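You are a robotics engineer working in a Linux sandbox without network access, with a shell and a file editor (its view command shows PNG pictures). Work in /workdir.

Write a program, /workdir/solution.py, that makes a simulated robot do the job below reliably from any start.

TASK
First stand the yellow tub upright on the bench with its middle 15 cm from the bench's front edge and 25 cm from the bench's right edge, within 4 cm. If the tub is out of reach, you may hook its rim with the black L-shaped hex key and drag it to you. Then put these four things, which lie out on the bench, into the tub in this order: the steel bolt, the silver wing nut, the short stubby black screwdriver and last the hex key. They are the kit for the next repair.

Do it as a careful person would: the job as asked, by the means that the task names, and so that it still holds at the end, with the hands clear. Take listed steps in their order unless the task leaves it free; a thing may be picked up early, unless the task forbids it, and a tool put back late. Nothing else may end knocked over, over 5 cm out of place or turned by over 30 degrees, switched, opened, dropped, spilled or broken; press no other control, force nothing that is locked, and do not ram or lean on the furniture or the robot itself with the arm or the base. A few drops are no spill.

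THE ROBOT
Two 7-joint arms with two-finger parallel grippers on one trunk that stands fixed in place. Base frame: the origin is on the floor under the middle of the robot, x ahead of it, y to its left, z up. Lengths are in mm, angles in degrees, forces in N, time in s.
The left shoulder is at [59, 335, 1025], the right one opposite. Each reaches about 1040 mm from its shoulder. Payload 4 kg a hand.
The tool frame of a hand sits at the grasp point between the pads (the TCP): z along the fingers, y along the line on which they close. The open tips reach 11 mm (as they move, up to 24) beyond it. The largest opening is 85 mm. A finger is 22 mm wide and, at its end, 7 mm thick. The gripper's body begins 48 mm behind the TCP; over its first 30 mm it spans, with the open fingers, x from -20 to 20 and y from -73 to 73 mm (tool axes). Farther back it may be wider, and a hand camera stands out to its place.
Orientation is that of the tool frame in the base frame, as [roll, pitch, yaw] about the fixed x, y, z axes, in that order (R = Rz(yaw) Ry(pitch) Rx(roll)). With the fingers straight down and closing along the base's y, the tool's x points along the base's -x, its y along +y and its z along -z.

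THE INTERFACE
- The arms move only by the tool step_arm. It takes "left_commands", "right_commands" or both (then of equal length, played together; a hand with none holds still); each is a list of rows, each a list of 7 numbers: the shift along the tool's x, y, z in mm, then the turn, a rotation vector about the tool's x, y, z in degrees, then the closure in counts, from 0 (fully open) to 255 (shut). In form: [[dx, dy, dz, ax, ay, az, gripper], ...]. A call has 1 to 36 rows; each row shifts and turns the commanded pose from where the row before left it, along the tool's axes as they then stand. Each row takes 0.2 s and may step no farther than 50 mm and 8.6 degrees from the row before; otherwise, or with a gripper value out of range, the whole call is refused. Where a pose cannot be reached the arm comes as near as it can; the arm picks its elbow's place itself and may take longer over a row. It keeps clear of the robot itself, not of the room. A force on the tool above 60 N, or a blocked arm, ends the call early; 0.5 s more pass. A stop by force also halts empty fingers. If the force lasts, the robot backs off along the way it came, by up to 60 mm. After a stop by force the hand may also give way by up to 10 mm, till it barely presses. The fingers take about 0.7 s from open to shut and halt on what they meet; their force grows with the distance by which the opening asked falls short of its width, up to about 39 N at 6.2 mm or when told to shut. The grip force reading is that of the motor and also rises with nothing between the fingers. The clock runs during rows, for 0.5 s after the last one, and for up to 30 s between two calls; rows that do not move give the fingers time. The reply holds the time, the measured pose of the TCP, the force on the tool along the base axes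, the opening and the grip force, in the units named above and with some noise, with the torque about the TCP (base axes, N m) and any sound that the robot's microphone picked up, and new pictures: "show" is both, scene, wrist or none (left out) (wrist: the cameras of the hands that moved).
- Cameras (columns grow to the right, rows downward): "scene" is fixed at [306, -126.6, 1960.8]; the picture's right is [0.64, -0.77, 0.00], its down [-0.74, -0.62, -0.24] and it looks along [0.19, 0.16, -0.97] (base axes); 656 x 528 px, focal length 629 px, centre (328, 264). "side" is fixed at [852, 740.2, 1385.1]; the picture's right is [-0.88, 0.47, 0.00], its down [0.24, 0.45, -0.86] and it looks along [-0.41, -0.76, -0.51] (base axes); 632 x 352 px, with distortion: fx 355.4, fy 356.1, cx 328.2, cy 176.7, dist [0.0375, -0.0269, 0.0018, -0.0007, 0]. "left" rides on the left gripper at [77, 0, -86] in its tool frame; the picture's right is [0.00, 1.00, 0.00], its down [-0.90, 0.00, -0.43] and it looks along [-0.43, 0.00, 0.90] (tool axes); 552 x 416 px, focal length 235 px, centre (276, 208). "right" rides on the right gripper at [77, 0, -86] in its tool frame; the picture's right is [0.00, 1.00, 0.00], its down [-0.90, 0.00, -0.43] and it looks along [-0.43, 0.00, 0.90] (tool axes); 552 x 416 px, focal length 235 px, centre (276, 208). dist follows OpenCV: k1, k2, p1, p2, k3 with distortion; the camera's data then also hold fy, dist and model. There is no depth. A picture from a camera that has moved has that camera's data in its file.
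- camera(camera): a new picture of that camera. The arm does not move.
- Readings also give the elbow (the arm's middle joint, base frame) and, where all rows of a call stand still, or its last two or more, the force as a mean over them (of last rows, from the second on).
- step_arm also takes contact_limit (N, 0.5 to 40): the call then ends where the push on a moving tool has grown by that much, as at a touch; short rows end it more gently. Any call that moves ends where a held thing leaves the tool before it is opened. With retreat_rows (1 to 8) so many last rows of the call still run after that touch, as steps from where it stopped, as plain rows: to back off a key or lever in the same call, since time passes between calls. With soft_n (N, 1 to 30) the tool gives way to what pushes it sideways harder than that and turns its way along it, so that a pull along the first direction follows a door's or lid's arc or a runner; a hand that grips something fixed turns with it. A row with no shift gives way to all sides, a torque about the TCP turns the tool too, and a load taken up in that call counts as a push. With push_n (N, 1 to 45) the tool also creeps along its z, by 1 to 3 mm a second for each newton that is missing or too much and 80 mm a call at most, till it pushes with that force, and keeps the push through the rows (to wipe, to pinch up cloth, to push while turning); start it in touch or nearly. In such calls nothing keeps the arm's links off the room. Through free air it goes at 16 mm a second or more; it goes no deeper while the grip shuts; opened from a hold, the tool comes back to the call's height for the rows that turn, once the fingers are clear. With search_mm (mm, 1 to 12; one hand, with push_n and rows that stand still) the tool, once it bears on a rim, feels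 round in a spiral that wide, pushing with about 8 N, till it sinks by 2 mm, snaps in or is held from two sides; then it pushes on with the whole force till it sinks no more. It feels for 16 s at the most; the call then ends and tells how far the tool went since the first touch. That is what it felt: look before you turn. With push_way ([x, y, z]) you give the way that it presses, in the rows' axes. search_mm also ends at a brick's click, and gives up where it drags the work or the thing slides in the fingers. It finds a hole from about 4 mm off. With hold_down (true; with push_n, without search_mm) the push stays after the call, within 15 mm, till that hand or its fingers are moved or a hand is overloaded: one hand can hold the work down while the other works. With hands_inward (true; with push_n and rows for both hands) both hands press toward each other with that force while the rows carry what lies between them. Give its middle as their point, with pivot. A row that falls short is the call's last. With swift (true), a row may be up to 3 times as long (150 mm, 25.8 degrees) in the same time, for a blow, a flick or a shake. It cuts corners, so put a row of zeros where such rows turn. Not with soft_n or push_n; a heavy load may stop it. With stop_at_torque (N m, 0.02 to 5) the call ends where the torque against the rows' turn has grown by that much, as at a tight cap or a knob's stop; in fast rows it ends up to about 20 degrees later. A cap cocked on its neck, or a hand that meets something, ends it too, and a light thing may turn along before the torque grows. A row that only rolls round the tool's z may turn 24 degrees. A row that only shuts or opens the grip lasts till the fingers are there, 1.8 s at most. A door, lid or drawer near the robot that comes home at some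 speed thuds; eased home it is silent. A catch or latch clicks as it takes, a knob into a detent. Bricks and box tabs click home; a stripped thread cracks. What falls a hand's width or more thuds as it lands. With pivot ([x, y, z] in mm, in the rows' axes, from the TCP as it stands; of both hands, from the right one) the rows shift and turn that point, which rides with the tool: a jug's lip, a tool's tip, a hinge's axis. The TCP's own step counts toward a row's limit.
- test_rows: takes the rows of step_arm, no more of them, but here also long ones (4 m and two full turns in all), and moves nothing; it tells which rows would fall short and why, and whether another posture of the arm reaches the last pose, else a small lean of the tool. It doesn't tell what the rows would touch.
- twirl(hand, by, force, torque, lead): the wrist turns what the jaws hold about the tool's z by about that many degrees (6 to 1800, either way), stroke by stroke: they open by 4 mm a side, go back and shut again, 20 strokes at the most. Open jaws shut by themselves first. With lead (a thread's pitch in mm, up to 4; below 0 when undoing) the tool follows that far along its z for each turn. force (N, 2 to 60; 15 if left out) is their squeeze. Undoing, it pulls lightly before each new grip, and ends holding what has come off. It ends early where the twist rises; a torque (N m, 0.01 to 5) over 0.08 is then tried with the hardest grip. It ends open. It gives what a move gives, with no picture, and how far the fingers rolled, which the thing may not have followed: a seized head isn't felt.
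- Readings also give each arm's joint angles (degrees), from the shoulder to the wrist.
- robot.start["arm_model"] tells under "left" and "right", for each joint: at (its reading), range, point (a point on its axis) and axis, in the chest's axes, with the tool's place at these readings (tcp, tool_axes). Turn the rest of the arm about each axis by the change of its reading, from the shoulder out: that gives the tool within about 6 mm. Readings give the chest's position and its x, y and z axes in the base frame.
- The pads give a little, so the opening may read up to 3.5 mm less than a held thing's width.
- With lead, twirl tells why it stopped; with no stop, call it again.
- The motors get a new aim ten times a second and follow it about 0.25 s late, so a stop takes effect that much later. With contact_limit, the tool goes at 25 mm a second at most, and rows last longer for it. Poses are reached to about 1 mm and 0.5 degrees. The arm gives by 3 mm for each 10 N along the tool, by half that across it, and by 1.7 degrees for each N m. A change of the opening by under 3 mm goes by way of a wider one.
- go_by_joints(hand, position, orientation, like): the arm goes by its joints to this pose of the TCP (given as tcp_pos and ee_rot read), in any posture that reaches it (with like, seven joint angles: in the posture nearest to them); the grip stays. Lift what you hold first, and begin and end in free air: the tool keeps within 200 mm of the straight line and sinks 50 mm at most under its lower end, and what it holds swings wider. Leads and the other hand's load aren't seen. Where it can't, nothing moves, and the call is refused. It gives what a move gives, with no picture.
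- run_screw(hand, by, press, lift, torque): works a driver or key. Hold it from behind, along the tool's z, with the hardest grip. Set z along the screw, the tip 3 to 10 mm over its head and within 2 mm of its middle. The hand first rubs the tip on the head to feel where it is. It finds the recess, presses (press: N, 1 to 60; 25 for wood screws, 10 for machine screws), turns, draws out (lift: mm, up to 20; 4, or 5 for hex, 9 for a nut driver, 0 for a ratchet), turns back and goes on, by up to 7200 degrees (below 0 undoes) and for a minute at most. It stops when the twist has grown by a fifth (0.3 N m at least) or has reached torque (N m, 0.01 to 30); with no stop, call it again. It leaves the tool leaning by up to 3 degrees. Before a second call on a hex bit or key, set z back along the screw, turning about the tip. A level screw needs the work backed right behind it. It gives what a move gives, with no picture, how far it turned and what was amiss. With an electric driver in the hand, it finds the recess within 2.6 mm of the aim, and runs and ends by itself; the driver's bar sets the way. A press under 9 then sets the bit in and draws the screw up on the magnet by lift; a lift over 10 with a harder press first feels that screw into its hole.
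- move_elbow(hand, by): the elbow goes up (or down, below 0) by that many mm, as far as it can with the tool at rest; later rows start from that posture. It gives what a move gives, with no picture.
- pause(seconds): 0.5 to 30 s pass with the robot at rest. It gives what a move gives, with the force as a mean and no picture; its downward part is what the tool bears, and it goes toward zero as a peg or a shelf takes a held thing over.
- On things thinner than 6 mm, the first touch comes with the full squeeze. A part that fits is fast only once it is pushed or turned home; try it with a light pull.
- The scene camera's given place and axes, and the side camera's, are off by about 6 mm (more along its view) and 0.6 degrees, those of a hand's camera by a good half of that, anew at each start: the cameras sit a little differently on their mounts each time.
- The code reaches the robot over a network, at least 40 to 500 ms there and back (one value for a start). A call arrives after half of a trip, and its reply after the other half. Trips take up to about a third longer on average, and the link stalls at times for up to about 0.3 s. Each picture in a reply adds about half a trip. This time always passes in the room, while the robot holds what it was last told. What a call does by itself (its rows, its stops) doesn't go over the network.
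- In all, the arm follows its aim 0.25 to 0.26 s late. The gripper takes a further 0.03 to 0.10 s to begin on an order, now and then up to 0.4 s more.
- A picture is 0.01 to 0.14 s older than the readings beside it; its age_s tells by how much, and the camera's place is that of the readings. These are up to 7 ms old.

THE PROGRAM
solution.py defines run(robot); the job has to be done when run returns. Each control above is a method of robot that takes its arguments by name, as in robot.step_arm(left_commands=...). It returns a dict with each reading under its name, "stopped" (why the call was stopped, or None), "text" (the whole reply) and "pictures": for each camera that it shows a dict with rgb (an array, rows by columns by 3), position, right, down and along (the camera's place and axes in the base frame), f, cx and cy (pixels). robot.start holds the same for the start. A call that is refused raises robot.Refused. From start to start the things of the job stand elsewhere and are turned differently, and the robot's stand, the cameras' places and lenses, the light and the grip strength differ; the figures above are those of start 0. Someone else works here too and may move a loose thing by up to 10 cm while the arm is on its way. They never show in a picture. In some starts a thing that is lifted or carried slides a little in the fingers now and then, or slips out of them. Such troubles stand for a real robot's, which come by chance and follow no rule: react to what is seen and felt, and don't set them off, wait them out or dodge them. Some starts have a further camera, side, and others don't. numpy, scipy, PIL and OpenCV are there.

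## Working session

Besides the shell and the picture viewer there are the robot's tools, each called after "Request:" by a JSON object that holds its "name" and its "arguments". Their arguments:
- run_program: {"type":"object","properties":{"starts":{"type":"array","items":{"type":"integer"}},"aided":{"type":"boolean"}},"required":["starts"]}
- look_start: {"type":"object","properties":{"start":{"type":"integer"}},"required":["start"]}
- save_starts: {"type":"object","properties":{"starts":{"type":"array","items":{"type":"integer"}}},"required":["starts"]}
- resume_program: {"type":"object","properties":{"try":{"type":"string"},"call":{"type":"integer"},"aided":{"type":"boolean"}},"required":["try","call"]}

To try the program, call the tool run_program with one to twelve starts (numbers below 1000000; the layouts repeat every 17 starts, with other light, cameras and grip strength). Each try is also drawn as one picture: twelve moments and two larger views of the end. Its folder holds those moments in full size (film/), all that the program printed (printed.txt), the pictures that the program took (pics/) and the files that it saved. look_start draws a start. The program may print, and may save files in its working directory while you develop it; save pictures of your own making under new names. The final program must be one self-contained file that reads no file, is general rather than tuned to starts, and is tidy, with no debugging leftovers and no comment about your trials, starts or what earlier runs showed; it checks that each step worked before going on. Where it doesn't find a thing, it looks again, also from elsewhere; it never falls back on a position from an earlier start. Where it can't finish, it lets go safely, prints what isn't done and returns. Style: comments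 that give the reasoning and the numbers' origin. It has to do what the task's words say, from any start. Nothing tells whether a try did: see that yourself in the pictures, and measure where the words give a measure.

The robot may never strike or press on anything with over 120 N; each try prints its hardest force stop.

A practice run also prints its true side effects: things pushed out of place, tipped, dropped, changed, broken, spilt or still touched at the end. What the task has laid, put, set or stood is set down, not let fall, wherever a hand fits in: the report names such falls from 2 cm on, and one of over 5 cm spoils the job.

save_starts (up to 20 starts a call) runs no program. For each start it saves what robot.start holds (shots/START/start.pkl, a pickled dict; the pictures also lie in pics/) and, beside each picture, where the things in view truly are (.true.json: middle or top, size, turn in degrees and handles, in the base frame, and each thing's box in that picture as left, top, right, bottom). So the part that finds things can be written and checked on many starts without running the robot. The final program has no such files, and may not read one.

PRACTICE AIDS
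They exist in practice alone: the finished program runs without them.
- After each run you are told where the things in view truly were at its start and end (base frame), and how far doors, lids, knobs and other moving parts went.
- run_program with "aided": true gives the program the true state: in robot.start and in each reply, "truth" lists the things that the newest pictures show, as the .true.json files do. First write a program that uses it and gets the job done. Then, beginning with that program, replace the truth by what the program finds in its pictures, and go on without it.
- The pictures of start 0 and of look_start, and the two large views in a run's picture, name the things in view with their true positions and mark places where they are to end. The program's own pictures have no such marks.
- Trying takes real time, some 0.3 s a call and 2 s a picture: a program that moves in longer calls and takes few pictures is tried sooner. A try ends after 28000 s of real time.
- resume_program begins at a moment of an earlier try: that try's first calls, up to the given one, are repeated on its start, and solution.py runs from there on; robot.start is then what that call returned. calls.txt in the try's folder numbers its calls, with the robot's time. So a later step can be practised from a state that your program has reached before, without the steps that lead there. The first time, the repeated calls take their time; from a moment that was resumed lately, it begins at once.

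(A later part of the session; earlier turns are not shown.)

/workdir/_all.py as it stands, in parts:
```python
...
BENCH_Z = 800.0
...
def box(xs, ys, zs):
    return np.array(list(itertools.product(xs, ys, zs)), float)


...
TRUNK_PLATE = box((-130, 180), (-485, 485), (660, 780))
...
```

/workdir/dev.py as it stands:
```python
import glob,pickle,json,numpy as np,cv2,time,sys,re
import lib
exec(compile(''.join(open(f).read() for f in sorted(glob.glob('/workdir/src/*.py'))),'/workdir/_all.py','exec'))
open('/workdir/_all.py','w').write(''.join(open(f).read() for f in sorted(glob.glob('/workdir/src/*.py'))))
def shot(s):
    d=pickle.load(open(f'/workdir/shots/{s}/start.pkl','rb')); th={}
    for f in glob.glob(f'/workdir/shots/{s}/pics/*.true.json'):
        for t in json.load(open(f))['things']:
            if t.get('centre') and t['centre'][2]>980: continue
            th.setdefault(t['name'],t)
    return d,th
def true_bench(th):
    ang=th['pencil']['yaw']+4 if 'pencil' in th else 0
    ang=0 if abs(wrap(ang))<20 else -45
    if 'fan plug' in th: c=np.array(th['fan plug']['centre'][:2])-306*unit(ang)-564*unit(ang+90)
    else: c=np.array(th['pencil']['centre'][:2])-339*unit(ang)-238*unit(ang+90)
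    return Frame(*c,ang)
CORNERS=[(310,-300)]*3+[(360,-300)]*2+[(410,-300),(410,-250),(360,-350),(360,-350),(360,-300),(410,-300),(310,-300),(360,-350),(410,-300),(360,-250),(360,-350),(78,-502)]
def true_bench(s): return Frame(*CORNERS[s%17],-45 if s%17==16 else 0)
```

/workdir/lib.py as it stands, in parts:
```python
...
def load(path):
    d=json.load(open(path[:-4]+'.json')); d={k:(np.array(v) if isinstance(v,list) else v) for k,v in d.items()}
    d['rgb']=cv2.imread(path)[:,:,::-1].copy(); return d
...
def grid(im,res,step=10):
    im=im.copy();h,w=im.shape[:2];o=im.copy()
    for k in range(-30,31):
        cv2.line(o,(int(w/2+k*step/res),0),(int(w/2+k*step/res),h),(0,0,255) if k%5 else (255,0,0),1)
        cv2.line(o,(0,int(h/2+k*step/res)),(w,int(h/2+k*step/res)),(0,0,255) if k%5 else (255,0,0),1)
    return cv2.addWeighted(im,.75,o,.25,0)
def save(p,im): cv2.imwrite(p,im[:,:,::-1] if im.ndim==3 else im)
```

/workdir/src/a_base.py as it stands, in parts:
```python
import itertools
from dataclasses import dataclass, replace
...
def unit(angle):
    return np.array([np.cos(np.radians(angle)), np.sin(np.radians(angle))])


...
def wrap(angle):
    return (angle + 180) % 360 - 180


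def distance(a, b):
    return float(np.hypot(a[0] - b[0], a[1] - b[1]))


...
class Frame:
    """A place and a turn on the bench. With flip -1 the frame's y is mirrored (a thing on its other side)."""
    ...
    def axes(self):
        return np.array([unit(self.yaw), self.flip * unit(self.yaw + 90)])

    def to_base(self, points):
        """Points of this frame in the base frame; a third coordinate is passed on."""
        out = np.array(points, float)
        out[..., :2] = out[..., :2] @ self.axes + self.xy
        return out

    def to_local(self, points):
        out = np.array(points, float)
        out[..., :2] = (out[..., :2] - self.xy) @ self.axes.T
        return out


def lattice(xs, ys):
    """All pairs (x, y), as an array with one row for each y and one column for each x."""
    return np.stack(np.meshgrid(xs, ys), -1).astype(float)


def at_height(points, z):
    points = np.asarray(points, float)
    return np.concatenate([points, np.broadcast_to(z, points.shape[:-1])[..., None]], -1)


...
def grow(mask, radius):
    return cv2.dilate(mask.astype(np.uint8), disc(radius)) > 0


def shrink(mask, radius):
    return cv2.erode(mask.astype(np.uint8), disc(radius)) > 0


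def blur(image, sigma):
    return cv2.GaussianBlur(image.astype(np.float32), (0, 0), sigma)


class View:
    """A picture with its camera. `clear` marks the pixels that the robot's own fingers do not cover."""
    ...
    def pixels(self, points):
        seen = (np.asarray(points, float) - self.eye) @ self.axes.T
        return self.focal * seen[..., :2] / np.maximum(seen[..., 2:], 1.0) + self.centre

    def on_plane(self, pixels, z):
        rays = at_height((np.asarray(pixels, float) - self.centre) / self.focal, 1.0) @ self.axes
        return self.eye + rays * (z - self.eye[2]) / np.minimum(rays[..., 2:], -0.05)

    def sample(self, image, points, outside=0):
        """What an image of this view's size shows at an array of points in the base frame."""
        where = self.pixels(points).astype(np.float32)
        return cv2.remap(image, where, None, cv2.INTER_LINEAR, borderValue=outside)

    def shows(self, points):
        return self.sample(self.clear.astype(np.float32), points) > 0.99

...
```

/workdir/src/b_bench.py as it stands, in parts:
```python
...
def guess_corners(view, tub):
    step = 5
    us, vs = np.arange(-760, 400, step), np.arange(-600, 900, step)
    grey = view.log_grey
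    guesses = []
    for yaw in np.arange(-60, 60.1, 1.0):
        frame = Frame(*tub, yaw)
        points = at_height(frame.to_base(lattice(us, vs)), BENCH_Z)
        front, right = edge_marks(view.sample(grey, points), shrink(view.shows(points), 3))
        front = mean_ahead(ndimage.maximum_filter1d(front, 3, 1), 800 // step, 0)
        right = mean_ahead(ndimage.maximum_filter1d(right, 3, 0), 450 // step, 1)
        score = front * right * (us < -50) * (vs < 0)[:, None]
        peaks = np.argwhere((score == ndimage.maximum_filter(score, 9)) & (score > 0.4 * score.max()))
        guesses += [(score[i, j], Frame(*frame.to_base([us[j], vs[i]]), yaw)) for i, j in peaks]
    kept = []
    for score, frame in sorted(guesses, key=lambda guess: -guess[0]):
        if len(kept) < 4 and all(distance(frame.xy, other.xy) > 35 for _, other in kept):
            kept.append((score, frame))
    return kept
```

```bash
cd /workdir && python - <<'E'
s=open('src/b_bench.py').read()
s=s.replace('''        frame = Frame(*tub, yaw)
''','''        frame = Frame(*tub, yaw)
        robot_u = frame.to_local([0, 0])[0]
''').replace("(us < -50) * (vs < 0)[:, None]","((robot_u + 100 < us) & (us < -50)) * (vs < 0)[:, None]")
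open('src/b_bench.py','w').write(s)
E
cat > src/c_hand.py <<'E'


def tip_reach(width):
    """How far the fingertips stand beyond the TCP: they swing on an arc, 11 mm when open and 24 when shut."""
    return float(np.interp(width, (0, 20, 32, 50, 65, 75, 85), (24, 24, 23.3, 21.3, 18, 15, 11)))


def pad_box(width, side, margin=0.0):
    tip = tip_reach(width)
    return box((-11 - margin, 11 + margin), side * (width / 2 + np.array([-margin, 7.5 + 3 * margin])),
               (tip - 37, tip + margin))


def hand_covers(width):
    """Boxes in the tool frame that hide the bench from the hand's camera: two fingers and the links behind them."""
    tip = tip_reach(width)
    return [pad_box(width, -1, 2), pad_box(width, 1, 2), box((-90, 20), (-200, 200), (tip - 80, tip - 36))]


def camera_offset(view, brightest, to_base):
    found, drawn = [], []
    for side in (-1, 1):
        outline = view.pixels(to_base(pad_box(85, side)))
        tip = to_base([0, side * 42.5, tip_reach(85)])
        column, row = view.pixels(tip).round().astype(int)
        model = np.ones(brightest.shape, np.float32)
        cv2.fillConvexPoly(model, cv2.convexHull((outline * 16).round().astype(np.int32)), 0, shift=4)
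        patch = blur(model, 1)[row - 22:row + 26, column - 14:column + 15]
        area = brightest[row - 42:row + 46, column - 34:column + 35]
        fit = cv2.matchTemplate(area, patch, cv2.TM_CCOEFF_NORMED)
        fit = cv2.resize(fit, None, fx=5, fy=5, interpolation=cv2.INTER_CUBIC)
        _, score, _, peak = cv2.minMaxLoc(fit)
        drawn.append(view.pixels(tip) - view.centre)
        found.append(drawn[-1] + (np.array(peak) - 2) / 5 - 20)
        if score < 0.5:
            return None
    depth = (tip - view.eye) @ view.axes[2]
    true_depth = depth * (drawn[1][0] - drawn[0][0]) / (found[1][0] - found[0][0])
    sideways = (np.mean(drawn, 0) * depth - np.mean(found, 0) * true_depth) / view.focal
    return np.array([*sideways, depth - true_depth]), score
E
cat >> dev.py <<'E'
def tool_of(d):
    R=Rotation.from_euler('xyz',d['rot'],degrees=True); p=np.array(d['tcp'])
    return lambda q: R.apply(np.array(q,float))+p
E
cat > t3.py <<'E'
from dev import *
D=pickle.load(open('set.pkl','rb')); OFF={}
for s in range(14):
  for h in ('left','right'):
    B=0;out=[]
    for d in D:
      if d['start']==s and d['cam']==h and d['label'].startswith(('survey','start','park')) and (d['width'] or 0)>84:
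        g=d['pic']['rgb'].mean(2,dtype=np.float32); B=np.maximum(B,np.minimum(g/np.median(g[:220]),1))
        r=camera_offset(View(d['pic']),B,tool_of(d))
        out.append(None if r is None else (*r[0].round(1).tolist(),round(r[1],2)))
    OFF[s,h]=np.array(out[-1][:3]); print(s,h,out[0],out[1],out[2],out[-1])
pickle.dump(OFF,open('off.pkl','wb')); print(np.mean(list(OFF.values()),0),np.std(list(OFF.values()),0))
E
python t3.py
```

```text
0 left (0.5, -5.7, -8.3, 0.87) (1.5, -4.0, -6.9, 0.89) (1.5, -4.0, -6.7, 0.91) (0.7, -4.0, -6.4, 0.91)
0 right (6.9, 2.4, -13.4, 0.67) (1.0, -0.4, 0.7, 0.87) (1.5, -0.7, 0.7, 0.88) (1.9, -0.1, 0.7, 0.93)
1 left (2.0, -8.0, -4.8, 0.9) (1.4, -7.3, -4.3, 0.91) (1.5, -7.1, -3.0, 0.91) (1.4, -7.6, -3.0, 0.91)
1 right (5.8, 5.1, 0.4, 0.88) (3.7, 1.4, 4.4, 0.9) (3.8, 1.5, 4.4, 0.9) (4.1, 1.9, 4.8, 0.95)
2 left (1.8, -5.2, 4.4, 0.93) (0.3, -5.2, 4.3, 0.94) (0.5, -5.0, 4.8, 0.95) (0.8, -5.1, 4.8, 0.94)
2 right (-1.2, -3.0, 1.3, 0.94) (-2.3, -3.1, 1.4, 0.95) (-2.3, -3.4, 1.4, 0.96) (-2.1, -2.6, 2.4, 0.95)
3 left (0.3, -3.7, 2.9, 0.93) (1.1, -4.8, 2.5, 0.93) (0.8, -4.5, 2.5, 0.93) (1.3, -4.2, 2.9, 0.93)
3 right (-0.7, -4.7, 4.5, 0.76) (0.5, -3.2, 4.4, 0.96) (0.4, -3.2, 4.8, 0.96) (0.5, -3.4, 5.1, 0.95)
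4 left (2.8, -1.5, 0.6, 0.92) (1.8, -1.9, 0.6, 0.93) (1.6, -1.9, 0.7, 0.92) (1.7, -2.1, 0.9, 0.92)
4 right (4.9, -1.6, -9.8, 0.78) (-0.2, -3.9, 4.0, 0.95) (-0.3, -3.9, 4.0, 0.95) (-0.5, -3.4, 4.4, 0.94)
5 left (-3.2, -4.5, 2.0, 0.93) (-2.0, -4.7, 2.0, 0.93) (-2.0, -4.7, 2.0, 0.93) (-2.0, -4.4, 2.0, 0.94)
5 right (-1.4, -2.8, 4.5, 0.95) (-0.9, -2.8, 4.9, 0.96) (-0.8, -2.9, 5.5, 0.95) (-0.7, -3.0, 5.6, 0.95)
6 left (-0.4, -1.0, 3.5, 0.93) (0.8, -0.4, 3.9, 0.93) (0.7, -0.3, 4.0, 0.93) (0.4, 0.0, 3.9, 0.94)
6 right (-1.2, -1.0, 4.4, 0.95) (-1.1, -0.4, 4.4, 0.96) (-0.9, -0.3, 4.9, 0.96) (-0.7, -0.4, 5.5, 0.95)
7 left (-1.2, -3.1, 0.0, 0.92) (-0.9, -1.1, 1.6, 0.93) (-0.9, -1.7, 1.2, 0.93) (-1.2, -1.5, 1.9, 0.93)
7 right (-1.1, -7.0, -7.1, 0.54) (0.7, -2.7, -5.2, 0.78) (0.9, -2.3, -6.0, 0.89) (1.8, -1.7, -4.9, 0.91)
8 left (-0.3, -0.6, 5.6, 0.95) (-0.6, 0.9, 6.1, 0.96) (-0.7, 0.6, 6.0, 0.95) (-1.2, 0.2, 5.9, 0.96)
8 right (-5.7, -0.7, -18.6, 0.85) (-1.9, -5.6, -3.8, 0.93) (-1.6, -5.8, -3.8, 0.93) (-1.1, -4.9, -2.3, 0.93)
9 left (0.3, -3.9, 0.0, 0.9) (0.6, -5.1, -0.4, 0.9) (0.7, -5.1, -0.7, 0.9) (1.0, -4.6, -0.6, 0.93)
9 right (4.0, -1.5, 6.0, 0.96) (4.2, -1.8, 5.7, 0.96) (3.9, -1.9, 5.9, 0.95) (4.4, -1.6, 6.5, 0.94)
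10 left (-0.0, -2.3, -6.7, 0.89) (0.6, -1.6, -6.2, 0.89) (0.7, -1.9, -6.1, 0.9) (0.7, -2.1, -6.2, 0.89)
10 right (0.3, -6.4, 7.8, 0.73) (0.6, -5.0, 7.8, 0.96) (0.6, -4.8, 8.4, 0.96) (0.5, -4.4, 8.9, 0.96)
11 left (1.3, -4.7, -7.7, 0.86) (2.9, -5.2, -7.0, 0.88) (3.1, -4.9, -6.8, 0.9) (3.0, -4.6, -7.3, 0.9)
11 right (-4.3, -0.1, -14.8, 0.85) (2.1, -4.7, 0.6, 0.93) (1.8, -5.0, 0.3, 0.94) (2.0, -4.4, 1.2, 0.94)
12 left (1.6, 1.3, -5.2, 0.91) (2.7, 3.5, -3.7, 0.92) (2.7, 3.4, -3.8, 0.92) (2.6, 3.4, -3.8, 0.92)
12 right (-0.5, -3.0, 2.0, 0.93) (-0.4, -2.1, 2.9, 0.95) (-0.5, -2.3, 2.7, 0.96) (0.2, -1.7, 4.3, 0.94)
13 left (2.7, -5.6, -2.6, 0.91) (2.5, -5.0, -2.1, 0.9) (2.3, -4.4, -1.8, 0.91) (2.1, -4.6, -2.4, 0.91)
13 right (3.2, -3.7, 2.7, 0.59) (2.5, -3.1, 3.4, 0.87) (2.9, -2.9, 3.2, 0.94) (3.1, -2.7, 3.4, 0.95)
[ 0.88214286 -2.62857143  1.36428571] [1.67546445 2.31822856 4.30342175]
```

```bash
cd /workdir && cat > src/d_tub.py <<'E'


TUB_HALF = np.array([78.5, 49.0])
TUB_RIM_Z = BENCH_Z + 70
TUB_CORNERS = np.vstack([box((-78.5, 78.5), (-49, 49), [TUB_RIM_Z]), box((-76, 76), (-47, 47), [BENCH_Z])])


def yellow(view):
    red, green, blue = np.moveaxis(blur(view.rgb, 0.7), 2, 0)
    return (green - blue > 0.3 * green + 6) & (green > 0.62 * red) & (green < 1.05 * red) & (view.clear > 0)


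def tub_blob(view):
    count, labels, stats, _ = cv2.connectedComponentsWithStats(yellow(view).astype(np.uint8))
    if count < 2 or stats[1:, cv2.CC_STAT_AREA].max() < 300:
        return None
    return labels == 1 + stats[1:, cv2.CC_STAT_AREA].argmax()


def hull_distance(corners, points):
    """How far points lie outside (above 0) or inside the convex outline of some corners."""
    hull = cv2.convexHull(corners.astype(np.float32), returnPoints=False)
    start = corners[hull.ravel()]
    edge = np.roll(start, -1, 0) - start
    outward = edge[:, ::-1] * (1, -1) / np.linalg.norm(edge, axis=1, keepdims=True)
    return (points @ outward.T - (start * outward).sum(1)).max(-1)


def outline_of(view, blob):
    contour = np.vstack(cv2.findContours(blob.astype(np.uint8), cv2.RETR_EXTERNAL, cv2.CHAIN_APPROX_NONE)[0])[:, 0]
    free = ndimage.binary_erosion(view.clear, iterations=3)
    points = contour.astype(float)
    return points[free[contour[:, 1], contour[:, 0]] & (hull_distance(points, points) > -2.5)]


def find_tub(view, corners=TUB_CORNERS):
    blob = tub_blob(view)
    if blob is None:
        return None
    outline = outline_of(view, blob)
    if len(outline) < 40:
        return None
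    middle = view.on_plane(np.argwhere(blob).mean(0)[::-1], BENCH_Z + 45)

    def misses(pose):
        return hull_distance(view.pixels(Frame(*pose).to_base(corners)), outline) + 0.5

    fit = min((optimize.least_squares(misses, [*middle[:2], yaw], loss="soft_l1", diff_step=1e-3)
               for yaw in range(1, 180, 30)), key=lambda fit: fit.cost)
    tub = Frame(*fit.x)
    # The notch and its label are the only parts within the outline that are not yellow.
    end = np.stack(np.broadcast_arrays(77.5, *np.meshgrid(np.arange(-30, 31, 3), BENCH_Z + np.arange(15, 68, 2))), -1)
    share = [view.sample(blob.astype(np.float32), tub.to_base(end * (way, 1, 1))).mean() for way in (1, -1)]
    return replace(tub, yaw=wrap(tub.yaw + (0 if share[0] < share[1] else 180))), np.sqrt(2 * fit.cost / len(outline)), share, len(outline)
E
cat >> dev.py <<'E'
def view_of(d,off=None):
    if d['cam']=='scene': return View(d['pic'],covers=[TRUNK_PLATE])
    t=tool_of(d)
    return View(d['pic'],(0,0,0) if off is None else off[d['start'],d['cam']],[t(c) for c in hand_covers(d['width'])])
E
cat > t4.py <<'E'
from dev import *
D=pickle.load(open('set.pkl','rb')); OFF=pickle.load(open('off.pkl','rb')); R=[]
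for d in D:
    if d['cam']=='side' or not re.search('tub look|tub pre|check|carry' if d['cam']!='scene' else 'park',d['label']) or d['label']=='tub carry': continue
    t=d['truth']['parts tub']
    if t['tilt']>1 or t['centre'][2]>836: continue
    r=[]
    for o in (None,OFF):
        v=view_of(d,o); f=find_tub(v)
        if f is None: break
        e=np.r_[f[0].xy-t['centre'][:2],0]
        if d['cam']!='scene': e=Rotation.from_euler('xyz',d['rot'],degrees=True).inv().apply(e)
        r+=[*e[:2],wrap(f[0].yaw-t['yaw']+90)]
    if f is None: print(d['id'],d['label'],None); continue
    lab=d['label'] if 'tub' in d['label'] else d['label'].split()[-1]
    R.append((lab,r,f[1]))
    if max(map(abs,r[3:5]))>(6 if d['cam']!='scene' else 25) or abs(r[5])>3: print(d['id'],d['label'],d['cam'],np.round(r,1),np.round(f[1],2),np.round(f[2],2),f[3])
for lab in sorted({r[0] for r in R}):
    A=np.array([r[1]+[r[2]] for r in R if r[0]==lab]); print(lab,len(A),np.median(A,0).round(1),(1.48*np.median(abs(A-np.median(A,0)),0)).round(1))
E
time python t4.py
```

```text
0:44 large hex key carry left [ -4.7  -3.3 179.3  34.5 -25.1  91.3] 5.17 [0. 1.] 372
13:12 tub pre right [   0.5   -2.7  179.9    1.9    1.7 -179.9] 0.48 [0.   0.53] 291
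1:15 tub pre right [  6.3  -3.3 179.7   2.4   2.3 179.8] 0.74 [0.72 0.  ] 371
1:37 stubby screwdriver carry right [   6.2   -3.2 -180.     1.7    0.7  179.8] 0.53 [0.62 0.08] 397
2:47 large hex key carry left [   0.6    1.2 -179.4    3.    -0.3  179.9] 0.63 [0.   0.92] 323
3:43 large hex key carry left [  -0.9    0.7 -179.2    1.6    0.7 -179.9] 0.9 [0.   0.95] 318
4:36 stubby screwdriver carry right [ 2.200e+00  1.000e+00  1.798e+02  2.600e+00 -1.000e-01  1.797e+02] 0.57 [0.13 0.72] 403
4:46 large hex key carry left [  1.9  -1.8 179.6   3.3  -0.6 179.2] 0.8 [0.   0.85] 317
6:9 park scene [  12.8   -3.6 -179.    12.8   -3.6 -179. ] 1.01 [1.   0.96] 260
6:12 tub pre right [   3.7    1.4 -178.8    2.2    2.1 -179.1] 0.75 [0.56 0.  ] 303
6:47 stubby screwdriver carry right [   4.8    2.4 -179.7    1.8    1.2 -180. ] 0.6 [0.11 0.63] 403
10:12 tub pre right [ 1.000e-01  3.200e+00  1.797e+02  5.000e-01 -1.100e+00  1.791e+02] 1.18 [0.99 0.  ] 348
10:13 tub pre right [   1.9    6.6 -179.3    1.8   -3.  -179.1] 1.16 [0.94 0.  ] 310
10:16 tub check None
11:37 stubby screwdriver carry right [ -1.   -1.7 179.5   2.1   0.3 179.4] 0.57 [0.11 0.78] 392
11:44 large hex key carry left [  -5.3   -3.8 -179.9    2.     0.6 -179.4] 0.57 [0.   0.98] 396
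12:14 tub pre right [   2.1    0.7 -179.9    1.7    2.   179.7] 0.65 [0.96 0.  ] 515
12:36 stubby screwdriver carry right [   2.8    1.  -179.7    1.9    0.9  179.9] 0.74 [0.74 0.13] 390
12:49 park scene [ -5.2   1.7 180.   -5.2   1.7 180. ] 1.0 [0.89 0.77] 253
7:46 large hex key carry left [   1.2    0.  -179.5    1.6   -1.9  180. ] 0.83 [0.   0.89] 307
8:36 stubby screwdriver carry right [-2.600e+00  1.000e+00 -1.799e+02  2.800e+00 -1.000e-01 -1.799e+02] 0.58 [0.17 0.93] 388
8:43 large hex key carry left [   5.5    1.6 -178.7    2.5   -1.6 -179.4] 0.64 [0.   0.65] 328
9:11 park scene [  -0.3    9.  -179.8   -0.3    9.  -179.8] 1.14 [1. 1.] 211
9:14 tub pre right [   3.5   -3.6 -179.9    2.    -1.2  180. ] 0.58 [0.78 0.  ] 384
9:31 bolt check right [   0.8   -5.5 -179.9    1.6    1.8 -179.2] 1.52 [0.17 0.97] 259
9:61 large hex key carry left [  -1.5    0.9 -179.8    3.     2.3 -179.8] 0.78 [0.   0.98] 480
carry 40 [-2.1 -0.9 -0.2  1.1  0.2 -0.   1.1] [3.9 2.8 0.7 1.1 1.5 0.5 0.4]
check 41 [-2.3 -1.8  0.2  1.5 -0.2  0.1  0.8] [3.  1.6 0.3 0.7 1.  0.4 0.3]
park 27 [ 2.7 -3.4  0.   2.7 -3.4  0.   0.9] [8.5 8.4 0.8 8.5 8.4 0.8 0.3]
stubby screwdriver carry 13 [2.2 0.2 0.2 2.1 0.3 0.3 0.6] [2.  2.1 0.7 0.6 0.9 0.7 0.1]
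stubby screwdriver check 13 [ 2.1 -0.9  0.2  1.6  0.4  0.1  0.7] [3.  2.1 0.4 0.8 0.8 0.2 0.1]
tub check 12 [ 1.4 -1.   0.1  1.5  0.2  0.1  0.7] [2.2 1.3 0.4 0.8 0.8 0.4 0.1]
tub look 14 [ 0.3 -0.7  0.1  1.5  0.3  0.   0.7] [3.6 2.4 0.6 0.6 0.5 0.5 0.2]
tub pre 15 [1.9 0.7 0.3 2.4 1.7 0.4 0.7] [2.1 3.5 1.3 0.6 0.9 1.6 0.1]
real	0m35.513s
user	0m34.641s
sys	0m1.612s
```

```bash
cd /workdir && sed -i 's/outline = view.pixels(to_base(pad_box(85, side)))/outline = view.pixels(to_base(pad_box(85, side) - (2, 0, 1.5)))/' src/c_hand.py && python t3.py | tail -1 && cat > src/e_patch.py <<'E'


class Patch:
    """A square top view of the bench. `shade` is the log of the brightness against the bare bench around."""

    def __init__(self, view, centre, half, z, step, bench):
        self.step = step
        span = np.arange(-half, half + step / 2, step)
        self.points = at_height(lattice(centre[0] + span, centre[1] + span), z)
        below = view.eye + (self.points - view.eye) * (BENCH_Z - view.eye[2]) / (z - view.eye[2])
        on_bench = (bench.to_local(below)[..., :2] > 3).all(-1)
        tub = grow(view.sample(yellow(view).astype(np.float32), self.points) > 0.3, 3 / step)
        self.usable = view.shows(self.points) & on_bench & ~tub
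        grey = view.sample(view.log_grey, self.points)
        grey -= np.median(grey[self.usable]) if self.usable.any() else 0
        coarse = cv2.resize(np.clip(grey * self.usable * 80 + 128, 0, 255), None, fx=step / 4, fy=step / 4,
                            interpolation=cv2.INTER_AREA).astype(np.uint8)
        level = (cv2.resize(cv2.medianBlur(coarse, 21), grey.shape).astype(np.float32) - 128) / 80
        shade = (grey - level) * self.usable
        glare = grow(shrink(shade > 0.13, 6 / step), 10 / step)
        self.shade = np.clip(shade, -1.5, np.where(glare, 0, 0.5)).astype(np.float32)
E
cat > t5.py <<'E'
from dev import *
D=pickle.load(open('set.pkl','rb')); OFF=pickle.load(open('off.pkl','rb')); rows=[]
for name,z in (('bolt',810),('wing nut',810),('stubby screwdriver',816),('large hex key',805)):
  row=[]
  for pat in ('survey',name+' look',name+' pre'):
    acc=[]
    for d in D:
        if d['cam'] not in('left','right') or not re.search(pat,d['label']): continue
        t=d['truth'].get(name)
        if not t or t['centre'][2]>822 or distance(t['centre'],d['truth']['parts tub']['centre'])<70: continue
        v=view_of(d,OFF); uv=v.pixels(t['centre'])
        if not(100<uv[0]<450 and 30<uv[1]<215): continue
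        flip=1
        if 'key' in name: flip=int(np.sign((np.array(t['handles'][0][:2])-t['centre'][:2])@unit(t['yaw']+90)))
        f=Frame(*t['centre'][:2],t['yaw'],flip); p=Patch(v,f.xy,110,z,1,true_bench(d['start']))
        q=(f.to_base(lattice(np.arange(-65,65,.25),np.arange(-35,35,.25)))-p.points[0,0,:2]).astype(np.float32)
        acc.append(cv2.remap(p.shade,q,None,cv2.INTER_CUBIC))
    m=np.median(acc,0); print(name,pat,len(acc),m.min().round(2),m.max().round(2))
    if 'look' in pat:
        np.set_printoptions(linewidth=220,precision=2,suppress=True)
        if name=='bolt': print(m[140-48:140+49:8,260+20]); print(m[140,260-160:260+161:10]); print(m[140-64:140+65:8,260-100])
        if name=='wing nut': print(m[140-48:140+49:4,260]); print(m[140,260-100:260+101:8]); print(m[140-32:140+33:4,260+52])
        if 'screw' in name: print(m[140-100:140+101:10,260-120]); print(m[140,260-240:260+241:16]); print(m[140-48:140+49:8,260+72])
    im=np.clip(m*110+170,0,255).astype(np.uint8); row.append(lib.grid(cv2.cvtColor(im,cv2.COLOR_GRAY2RGB),.25))
  rows.append(np.hstack(row))
lib.save('v/a.png',np.vstack(rows))
E
time python t5.py
```

```text
[ 0.89285714 -0.37857143  0.60714286] [1.6919829  2.35073805 4.37263639]
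bolt survey 25 -0.54 0.27
bolt bolt look 13 -0.78 0.33
[-0.07 -0.11 -0.31 -0.42 -0.41 -0.02  0.19  0.24 -0.17 -0.46 -0.45 -0.31 -0.22]
[-0.04 -0.06 -0.07 -0.12 -0.12  0.05  0.04 -0.08  0.05  0.08  0.26  0.22  0.21  0.2   0.2   0.22  0.24  0.21  0.19  0.2   0.24  0.26  0.29  0.23  0.23  0.25  0.19  0.23 -0.3  -0.14 -0.06 -0.    0.01]
[-0.04 -0.08 -0.13 -0.21 -0.27 -0.05  0.04  0.05  0.04  0.05 -0.13 -0.21 -0.25 -0.22 -0.13 -0.1  -0.08]
bolt bolt pre 13 -0.82 0.37
wing nut survey 37 -1.19 0.1
wing nut wing nut look 13 -1.58 0.26
[-0.12 -0.17 -0.19 -0.23 -0.29 -0.17  0.15  0.17 -0.04 -1.09 -1.5  -1.5  -1.5  -1.51 -1.52 -0.61  0.02  0.15 -0.14 -0.39 -0.5  -0.32 -0.26 -0.23 -0.18]
[-0.   -0.02 -0.03 -0.03 -0.17 -0.21 -0.35 -0.39 -0.39 -0.42 -0.15 -1.07 -1.5  -1.51 -0.71 -0.2  -0.37 -0.33 -0.33 -0.33 -0.24 -0.19 -0.1  -0.04 -0.03 -0.01]
[-0.13 -0.15 -0.19 -0.2  -0.21 -0.1  -0.08 -0.12 -0.33 -0.34 -0.26 -0.24 -0.22 -0.2  -0.16 -0.14 -0.14]
wing nut wing nut pre 13 -1.53 0.32
stubby screwdriver survey 29 -1.25 0.09
stubby screwdriver stubby screwdriver look 14 -1.38 0.09
[-0.25 -0.38 -0.54 -0.86 -1.13 -1.18 -0.98 -0.83 -0.7  -0.65 -0.61 -0.59 -0.6  -0.6  -0.6  -0.62 -0.71 -0.77 -0.1  -0.07 -0.03]
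[ 0.   -0.04 -0.07 -0.68 -0.74 -0.63 -0.6  -0.59 -0.61 -0.6  -0.62 -0.63 -0.65 -0.52 -0.35 -0.47 -0.57 -0.08  0.02  0.    0.   -0.03 -0.02 -1.04 -1.07 -1.09 -0.51  0.    0.03  0.02  0.01]
[-0.46 -0.63 -0.64 -0.48 -0.35 -0.16 -0.   -0.17 -0.25 -0.18 -0.08 -0.06 -0.05]
stubby screwdriver stubby screwdriver pre 9 -1.18 0.17
large hex key survey 36 -1.51 0.03
large hex key large hex key look 21 -1.54 0.04
large hex key large hex key pre 21 -1.52 0.05
real	0m8.792s
user	0m8.392s
sys	0m1.179s
```

View /workdir/v/a.png

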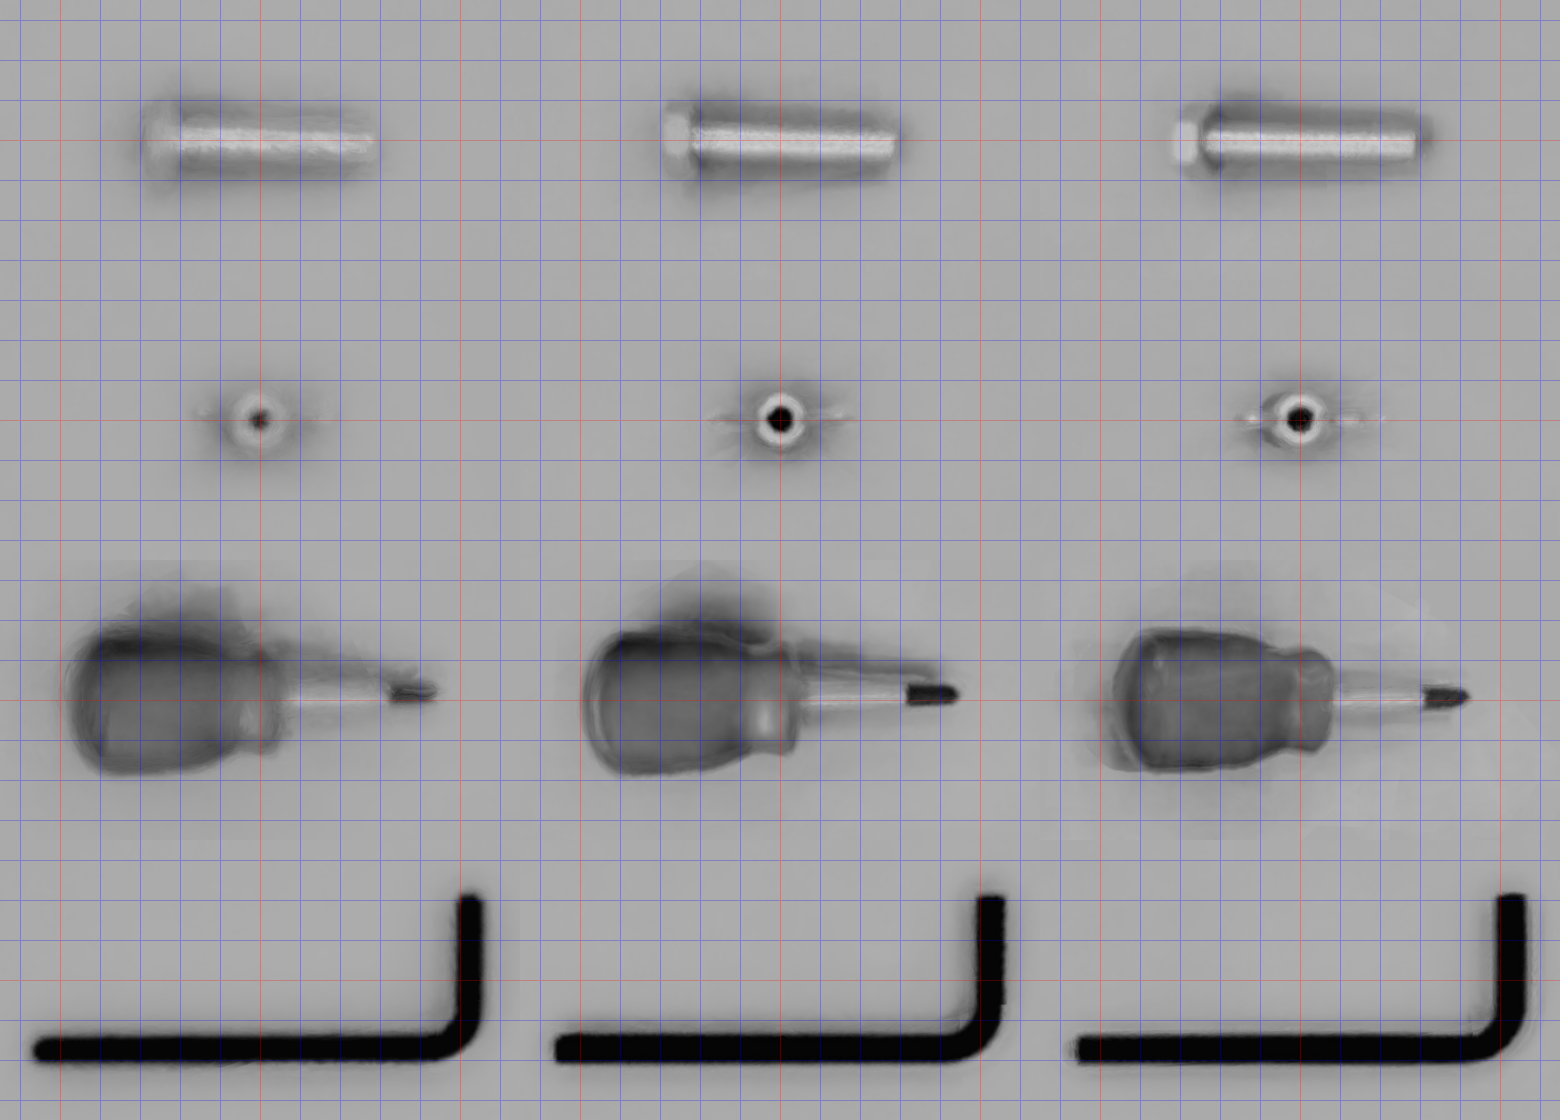

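```bash
cd /workdir && cat > src/f_things.py <<'E'


@dataclass(frozen=True)
class Kind:
    name: str
    plane: float
    strokes: tuple
    turns: int = 360
    flips: tuple = (1,)


BOLT = Kind("bolt", 10, strokes=(
    (-16, 0, 20, 0, 21, -0.4), (-22, -5, -22, 5, 12, -0.35), (-18, 0, 25, 0, 7, 0.25), (-26, -3, -26, 3, 6, 0.05)))
NUT = Kind("wing nut", 10, turns=1, strokes=(
    (0, 0, 0, 0, 26, -0.2), (0, 0, 0, 0, 19, -0.4), (0, 0, 0, 0, 12.5, 0.2), (0, 0, 0, 0, 6.5, -1.4)))
SCREWDRIVER = Kind("screwdriver", 16, strokes=(
    (-31, 0, -26, 0, 35, -0.8), (-20, 0, -8, 0, 25, -0.65), (34, 0, 42, 0, 6, -1.2)))
KEY = Kind("hex key", 5, flips=(1, -1), strokes=(
    (-53, 0, 43, 0, 7.5, -1.5), (43, 0, 50, 3, 7.5, -1.5), (50, 3, 53, 10, 7.5, -1.5), (53, 10, 53, 35, 7.5, -1.5)))
KIT = (BOLT, NUT, SCREWDRIVER, KEY)


def from_stroke(stroke, points):
    """The distance of points from the rim of a round-ended stroke, below 0 inside it."""
    start, end = np.array(stroke[:2], float), np.array(stroke[2:4], float)
    share = np.clip((points - start) @ (end - start) / max(np.sum((end - start) ** 2), 1e-9), 0, 1)
    return np.linalg.norm(points - start - share[..., None] * (end - start), axis=-1) - stroke[4] / 2


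@functools.lru_cache(maxsize=None)
def template(kind, yaw, flip, step):
    size = int(max(np.hypot(*stroke[i:i + 2]) + stroke[4] / 2 + 8 for stroke in kind.strokes for i in (0, 2)) / step)
    span = np.arange(-size, size + 1) * step
    points = Frame(0, 0, yaw, flip).to_local(lattice(span, span))
    shade, near = np.zeros(points.shape[:2]), np.zeros(points.shape[:2], bool)
    for stroke in kind.strokes:
        gap = from_stroke(stroke, points)
        shade += (stroke[5] - shade) * np.clip(0.5 - gap / (1 + step), 0, 1)
        near |= gap < 7
    return shade.astype(np.float32), near.astype(np.float32)


def likeness(patch, kind, yaws, flips):
    def correlate(image, kernel):
        return cv2.filter2D(image, -1, kernel, borderType=cv2.BORDER_CONSTANT)

    usable, squares = patch.usable.astype(np.float32), patch.shade ** 2
    for yaw, flip in itertools.product(yaws, flips):
        shade, near = template(kind, yaw % 360, flip, patch.step)
        expected = 0.7 * correlate(usable, shade ** 2) + 0.3 * np.sum(shade ** 2)
        yield yaw, flip, 2 * correlate(patch.shade, shade) / (correlate(squares, near) + expected)


def matches(patch, kind, count=3, yaws=None, flips=None):
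    best = np.full(patch.shade.shape, -1.0)
    pose = np.zeros((*best.shape, 2))
    for yaw, flip, score in likeness(patch, kind, yaws or range(0, kind.turns, 8), flips or kind.flips):
        pose[score > best] = yaw, flip
        best = np.maximum(best, score)
    found = []
    for _ in range(count):
        peak = np.unravel_index(best.argmax(), best.shape)
        place = patch.points[peak][:2]
        found.append((float(best[peak]), Frame(*place, pose[peak][0], int(pose[peak][1]))))
        best[np.linalg.norm(patch.points[..., :2] - place, axis=-1) < 30] = -1
    return found
E
sed -i 's/^import itertools/import functools\nimport itertools/' src/a_base.py
cat >> dev.py <<'E'
NAMES={'bolt':'bolt','wing nut':'wing nut','screwdriver':'stubby screwdriver','hex key':'large hex key'}
def true_frame(kind,th):
    t=th.get(NAMES[kind.name])
    if t is None: return None
    f=Frame(*t['centre'][:2],t['yaw'])
    if kind is KEY:
        side=int(np.sign((np.array(t['handles'][0][:2])-t['centre'][:2])@unit(t['yaw']+90)))
        f=Frame(*f.to_base([0,17.5*side]),t['yaw'],-side)
    return f
E
cat > t6.py <<'E'
from dev import *
D=pickle.load(open('set.pkl','rb')); OFF=pickle.load(open('off.pkl','rb')); R=[]
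par=int(sys.argv[1]); cv2.setNumThreads(1)
for d in D:
    if d['start']%2!=par or d['cam'] not in('left','right') or d['label'] not in('survey','survey0'): continue
    v=view_of(d,OFF); b=true_bench(d['start']); c=v.on_plane([276,125],800)
    for k in KIT:
        p=Patch(v,c,240,800+k.plane,1.5,b); f=true_frame(k,d['truth']); m=matches(p,k,3)
        vis=f is not None and v.shows(at_height(f.to_base([[[-30,0],[30,0],[0,20],[0,-20]]]),810)).all() and abs(f.xy-c[:2]).max()<200
        tr=[x for x in m if f is not None and distance(x[1].xy,f.xy)<15]; fa=[x for x in m if f is None or distance(x[1].xy,f.xy)>60]
        R.append((k.name,d['id'],vis,tr[0][0] if tr else 0,fa[0][0] if fa else 0,b.to_local(fa[0][1].xy).round() if fa else None,distance(v.eye,f.xy) if f else 0))
pickle.dump(R,open(f'r{par}.pkl','wb'))
E
cat > t6r.py <<'E'
import pickle,numpy as np
R=pickle.load(open('r0.pkl','rb'))+pickle.load(open('r1.pkl','rb'))
for n in ('bolt','wing nut','screwdriver','hex key'):
    T=sorted([r for r in R if r[0]==n and r[2]],key=lambda r:r[3]); F=sorted([r for r in R if r[0]==n],key=lambda r:-r[4])
    print(n,len(T),'true median',round(np.median([r[3] for r in T]),2),[(r[1],round(r[3],2),int(r[6])) for r in T[:8]])
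    print('   false',[(r[1],round(r[4],2),*r[5].astype(int).tolist()) for r in F[:8]])
E
time (python t6.py 0 & python t6.py 1; wait); python t6r.py
```

```text
bolt 26 true median 0.73 [('1:8', 0, 214), ('0:9', 0.48, 183), ('11:8', 0.59, 248), ('5:7', 0.61, 125), ('7:10', 0.61, 233), ('0:10', 0.63, 203), ('0:4', 0.63, 197), ('2:11', 0.64, 189)]
   false [('9:7', 0.72, 438, 19), ('11:7', 0.7, 368, 21), ('1:4', 0.69, 303, 557), ('0:7', 0.69, 399, 19), ('12:7', 0.68, 455, 119), ('1:7', 0.67, 366, 33), ('2:7', 0.67, 351, 33), ('11:4', 0.66, 306, 569)]
wing nut 36 true median 0.81 [('1:8', 0, 199), ('7:8', 0.53, 168), ('3:8', 0.57, 234), ('3:9', 0.57, 139), ('8:10', 0.6, 183), ('1:11', 0.64, 193), ('1:9', 0.65, 135), ('3:4', 0.67, 96)]
   false [('11:11', 0.7, 108, 422), ('3:6', 0.7, 261, 237), ('5:6', 0.68, 256, 236), ('13:4', 0.67, 194, 575), ('11:6', 0.67, 266, 235), ('0:11', 0.66, 115, 654), ('9:6', 0.65, 257, 236), ('9:5', 0.65, 118, 59)]
screwdriver 31 true median 0.82 [('0:6', 0, 140), ('2:7', 0, 237), ('4:7', 0, 240), ('12:5', 0, 43), ('12:6', 0, 94), ('11:6', 0, 60), ('11:7', 0, 147), ('9:6', 0, 100)]
   false [('3:10', 0.8, 365, 780), ('0:5', 0.8, 78, 52), ('1:5', 0.79, 132, 39), ('1:11', 0.79, 364, 779), ('11:11', 0.78, 365, 782), ('9:10', 0.78, 365, 781), ('7:10', 0.78, 365, 780), ('2:11', 0.78, 366, 777)]
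hex key 34 true median 0.9 [('13:4', 0.86, 22), ('13:8', 0.86, 70), ('0:9', 0.86, 41), ('2:4', 0.87, 194), ('0:8', 0.87, 217), ('0:4', 0.87, 190), ('1:4', 0.87, 101), ('2:9', 0.87, 47)]
   false [('11:10', 0.76, 16, 504), ('11:4', 0.76, 16, 504), ('11:9', 0.74, 14, 503), ('7:8', 0.73, 246, 367), ('4:4', 0.71, 218, 551), ('6:7', 0.71, 274, 532), ('8:10', 0.7, 312, 460), ('8:4', 0.69, 202, 456)]
real	2m20.082s
user	4m31.153s
sys	0m5.965s
```

```bash
cd /workdir && python - <<'E'
s=open('src/e_patch.py').read()
s+='''        colour = np.log(view.sample(view.rgb, self.points).astype(np.float32) + 25)
        colour -= colour.mean(2, keepdims=True)
        colour -= np.median(colour[self.usable], 0) if self.usable.any() else 0
        self.tint = np.maximum(np.linalg.norm(blur(colour, 1), axis=2) - 0.12, 0) * self.usable
'''
open('src/e_patch.py','w').write(s)
E
cat > t7.py <<'E'
from dev import *
import copy
D=pickle.load(open('set.pkl','rb')); OFF=pickle.load(open('off.pkl','rb')); R=[]
par=int(sys.argv[1]); cv2.setNumThreads(1)
def crop(v,xy,k,b,step):
    p=Patch(v,xy,110,800+k.plane,step,b); n=int(round(25/step)); s=(slice(n,-n),)*2
    return dict(shade=p.shade[s].astype(np.float16),tint=p.tint[s].astype(np.float16),usable=p.usable[s],step=step,xy=xy,dist=distance(v.eye,xy),h=v.eye[2]-800)
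for d in D:
    if d['start']%2!=par or d['cam'] not in('left','right') or not re.search('survey|look|pre|low|check',d['label']): continue
    if d['start'] in (6,9,10) and 'survey' not in d['label'] and 'key' not in d['label']: continue
    v=view_of(d,OFF); b=true_bench(d['start']); c=v.on_plane([276,125],800); sv='survey' in d['label']; step=1.5 if sv else 1
    for k in KIT:
        f=true_frame(k,d['truth']); t=d['truth'].get(NAMES[k.name]); h=v.eye[2]-800
        if f is not None and t['centre'][2]<822 and distance(f.xy,d['truth']['parts tub']['centre'])>75 and distance(v.eye,f.xy)<0.75*h and (v.shows(at_height(f.to_base([[[-45,0],[45,0],[0,20],[0,-20]]]),810)).all() or NAMES[k.name] in d['label']):
            R.append(dict(crop(v,f.xy,k,b,step),kind=k.name,id=d['id'],label=d['label'],true=(f.yaw,f.flip)))
        if 'low' in d['label'] or 'pre' in d['label']: continue
        p=Patch(v,c,240 if sv else 160,800+k.plane,2,b)
        for sc,m in matches(p,k,4,yaws=range(0,k.turns,15)):
            if sc>0.45 and (f is None or distance(m.xy,f.xy)>(110 if k is KEY else 70 if k is SCREWDRIVER else 45)) and distance(v.eye,m.xy)<0.8*h and distance(m.xy,d['truth']['parts tub']['centre'])>60:
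                R.append(dict(crop(v,m.xy,k,b,step),kind=k.name,id=d['id'],label=d['label'],true=None,uv=b.to_local(m.xy).round().astype(int).tolist()))
pickle.dump(R,open(f'c{par}.pkl','wb')); print(len(R))
E
time (python t7.py 0 & python t7.py 1; wait)
```

```text
1061
1149
real	2m4.829s
user	3m40.945s
sys	0m18.534s
```

```bash
cd /workdir && cat > t8.py <<'E'
from dev import *
R=pickle.load(open('c0.pkl','rb'))+pickle.load(open('c1.pkl','rb')); cv2.setNumThreads(1)
def ev(kind,margin,sig,al,floor,tw=1,pre=1.0,dice=False,verbose=False):
    @functools.lru_cache(None)
    def tp(yaw,flip,step):
        size=int(round(70/step)); span=np.arange(-size,size+1)*step
        pts=Frame(0,0,yaw,flip).to_local(lattice(span,span)); T=np.zeros(pts.shape[:2]); W=T>0
        for st in kind.strokes:
            g=from_stroke(st,pts); T+=(st[5]-T)*np.clip(0.5-g/step,0,1); W|=g<margin
        T=blur(T,pre); T=(T-al*blur(T,sig/step))*W
        ys,xs=np.nonzero(W); r=max(abs(ys-size).max(),abs(xs-size).max()); s=(slice(size-r,size+r+1),)*2
        return T[s].astype(np.float32),W[s].astype(np.float32)
    out=[]
    for r in R:
        if r['kind']!=kind.name: continue
        st=r['step']; I=r['shade'].astype(np.float32); U=r['usable'].astype(np.float32)
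        I=(I-al*blur(I,sig/st)/np.maximum(blur(U,sig/st),.2))*U; Q=I*I+tw*r['tint'].astype(np.float32)**2; c=I.shape[0]//2; best=(-1,)
        m=int((8 if r['true'] else 12)/st)
        yaws=range(0,kind.turns,8) if not r['true'] or kind.turns==1 else [int(round(r['true'][0]/4))*4+a for a in (-12,-8,-4,0,4,8,12,180,176,184)]
        for yaw in yaws:
          for flip in kind.flips:
            T,W=tp(yaw%360,flip,st); h=T.shape[0]//2+m; s=(slice(c-h,c+h+1),)*2
            num=cv2.matchTemplate(I[s],T,cv2.TM_CCORR); q=np.maximum(cv2.matchTemplate(Q[s],W,cv2.TM_CCORR),0); tt=(T*T).sum()
            e=0.7*cv2.matchTemplate(U[s],T*T,cv2.TM_CCORR)+0.3*tt
            sc=2*num/(q+e) if dice else num/np.sqrt(e*(q+floor*tt)/(1+floor))
            i=np.unravel_index(sc.argmax(),sc.shape)
            if sc[i]>best[0]: best=(float(sc[i]),yaw,flip,(np.array(i[::-1])-m)*st)
        out.append((r,best))
    txt=''
    for grp in ('survey','look','pre|low'):
        T=sorted([(b[0],r['id'],abs(wrap(b[1]-r['true'][0])) if kind.turns>1 else 0,np.linalg.norm(b[3])) for r,b in out if r['true'] and re.search(grp if grp!='look' else 'look|check',r['label'])])
        F=sorted([(b[0],r['id'],r['uv']) for r,b in out if not r['true'] and re.search(grp if grp!='look' else 'look|check',r['label'])])[::-1]
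        txt+=f" | {grp} T {[round(t[0],2) for t in T[:3]]} med {np.median([t[0] for t in T]):.2f} bad {sum(t[2]>7 or t[3]>4 for t in T)}/{len(T)} F {[round(t[0],2) for t in F[:3]]}"
        if verbose: print(grp,[(round(t[0],2),t[1]) for t in T[:5]],'\n  F',[(round(t[0],2),*t[1:]) for t in F[:6]],'\n  bad',[(t[1],int(t[2]),round(t[3])) for t in T if t[2]>7 or t[3]>4])
    print(kind.name,margin,sig,al,floor,pre,dice,txt,flush=True)
if __name__=='__main__':
  k=KIT[int(sys.argv[1])]
  for a in eval(sys.argv[2]): ev(k,*a)
E
time (python t8.py 0 "[(7,4,0,.2),(14,4,0,.2),(14,4,1,.2),(14,7,1,.2),(14,3,.8,.2),(22,4,1,.2)]" > a.txt & python t8.py 1 "[(7,4,0,.2),(14,4,0,.2),(14,4,1,.2),(14,7,1,.2),(14,3,.8,.2),(22,4,1,.2),(14,4,1,.1,1,1.3)]"; wait; cat a.txt)
```

```text
wing nut 7 4 0 0.2 1.0 False  | survey T [0.61, 0.62, 0.62] med 0.83 bad 8/38 F [0.85, 0.82, 0.82] | look T [0.86, 0.89, 0.91] med 0.94 bad 0/12 F [0.75, 0.74, 0.74] | pre|low T [0.67, 0.69, 0.75] med 0.84 bad 0/22 F []
wing nut 14 4 0 0.2 1.0 False  | survey T [0.59, 0.6, 0.6] med 0.83 bad 8/38 F [0.85, 0.81, 0.79] | look T [0.79, 0.85, 0.88] med 0.93 bad 0/12 F [0.74, 0.71, 0.7] | pre|low T [0.56, 0.64, 0.72] med 0.82 bad 0/22 F []
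wing nut 14 4 1 0.2 1.0 False  | survey T [0.56, 0.65, 0.65] med 0.80 bad 4/38 F [0.62, 0.53, 0.52] | look T [0.74, 0.84, 0.85] med 0.89 bad 0/12 F [0.46, 0.46, 0.46] | pre|low T [0.56, 0.6, 0.69] med 0.82 bad 0/22 F []
wing nut 14 7 1 0.2 1.0 False  | survey T [0.33, 0.43, 0.46] med 0.75 bad 5/38 F [0.63, 0.62, 0.6] | look T [0.73, 0.81, 0.83] med 0.88 bad 0/12 F [0.51, 0.5, 0.49] | pre|low T [0.55, 0.59, 0.66] med 0.78 bad 0/22 F []
wing nut 14 3 0.8 0.2 1.0 False  | survey T [0.56, 0.65, 0.67] med 0.80 bad 4/38 F [0.63, 0.57, 0.57] | look T [0.75, 0.85, 0.85] med 0.89 bad 0/12 F [0.5, 0.49, 0.48] | pre|low T [0.59, 0.62, 0.7] med 0.82 bad 0/22 F []
wing nut 22 4 1 0.2 1.0 False  | survey T [0.56, 0.65, 0.65] med 0.80 bad 4/38 F [0.52, 0.52, 0.5] | look T [0.55, 0.84, 0.85] med 0.89 bad 0/12 F [0.44, 0.43, 0.42] | pre|low T [0.54, 0.55, 0.56] med 0.82 bad 0/22 F []
wing nut 14 4 1 0.1 1.3 False  | survey T [0.51, 0.59, 0.6] med 0.75 bad 4/38 F [0.61, 0.58, 0.56] | look T [0.7, 0.81, 0.82] med 0.86 bad 0/12 F [0.47, 0.47, 0.47] | pre|low T [0.56, 0.57, 0.66] med 0.78 bad 0/22 F []
bolt 7 4 0 0.2 1.0 False  | survey T [0.6, 0.68, 0.69] med 0.81 bad 16/30 F [0.71, 0.71, 0.7] | look T [0.76, 0.8, 0.81] med 0.86 bad 2/11 F [0.78, 0.76, 0.75] | pre|low T [0.54, 0.64, 0.67] med 0.83 bad 7/22 F []
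bolt 14 4 0 0.2 1.0 False  | survey T [0.59, 0.68, 0.68] med 0.80 bad 14/30 F [0.71, 0.7, 0.66] | look T [0.75, 0.79, 0.8] med 0.84 bad 2/11 F [0.73, 0.72, 0.71] | pre|low T [0.53, 0.64, 0.65] med 0.83 bad 8/22 F []
bolt 14 4 1 0.2 1.0 False  | survey T [0.59, 0.64, 0.64] med 0.73 bad 10/30 F [0.59, 0.57, 0.56] | look T [0.67, 0.78, 0.78] med 0.81 bad 0/11 F [0.6, 0.58, 0.58] | pre|low T [0.44, 0.58, 0.65] med 0.78 bad 8/22 F []
bolt 14 7 1 0.2 1.0 False  | survey T [0.58, 0.64, 0.66] med 0.77 bad 14/30 F [0.59, 0.58, 0.58] | look T [0.71, 0.8, 0.81] med 0.83 bad 2/11 F [0.65, 0.6, 0.59] | pre|low T [0.45, 0.6, 0.67] med 0.80 bad 8/22 F []
bolt 14 3 0.8 0.2 1.0 False  | survey T [0.56, 0.62, 0.62] med 0.71 bad 11/30 F [0.58, 0.56, 0.56] | look T [0.65, 0.75, 0.75] med 0.80 bad 0/11 F [0.58, 0.57, 0.56] | pre|low T [0.42, 0.55, 0.65] med 0.76 bad 9/22 F []
bolt 22 4 1 0.2 1.0 False  | survey T [0.59, 0.63, 0.64] med 0.73 bad 10/30 F [0.59, 0.57, 0.54] | look T [0.67, 0.78, 0.78] med 0.81 bad 0/11 F [0.58, 0.58, 0.56] | pre|low T [0.44, 0.58, 0.65] med 0.77 bad 9/22 F []
real	3m28.059s
user	3m34.845s
sys	0m0.899s
```

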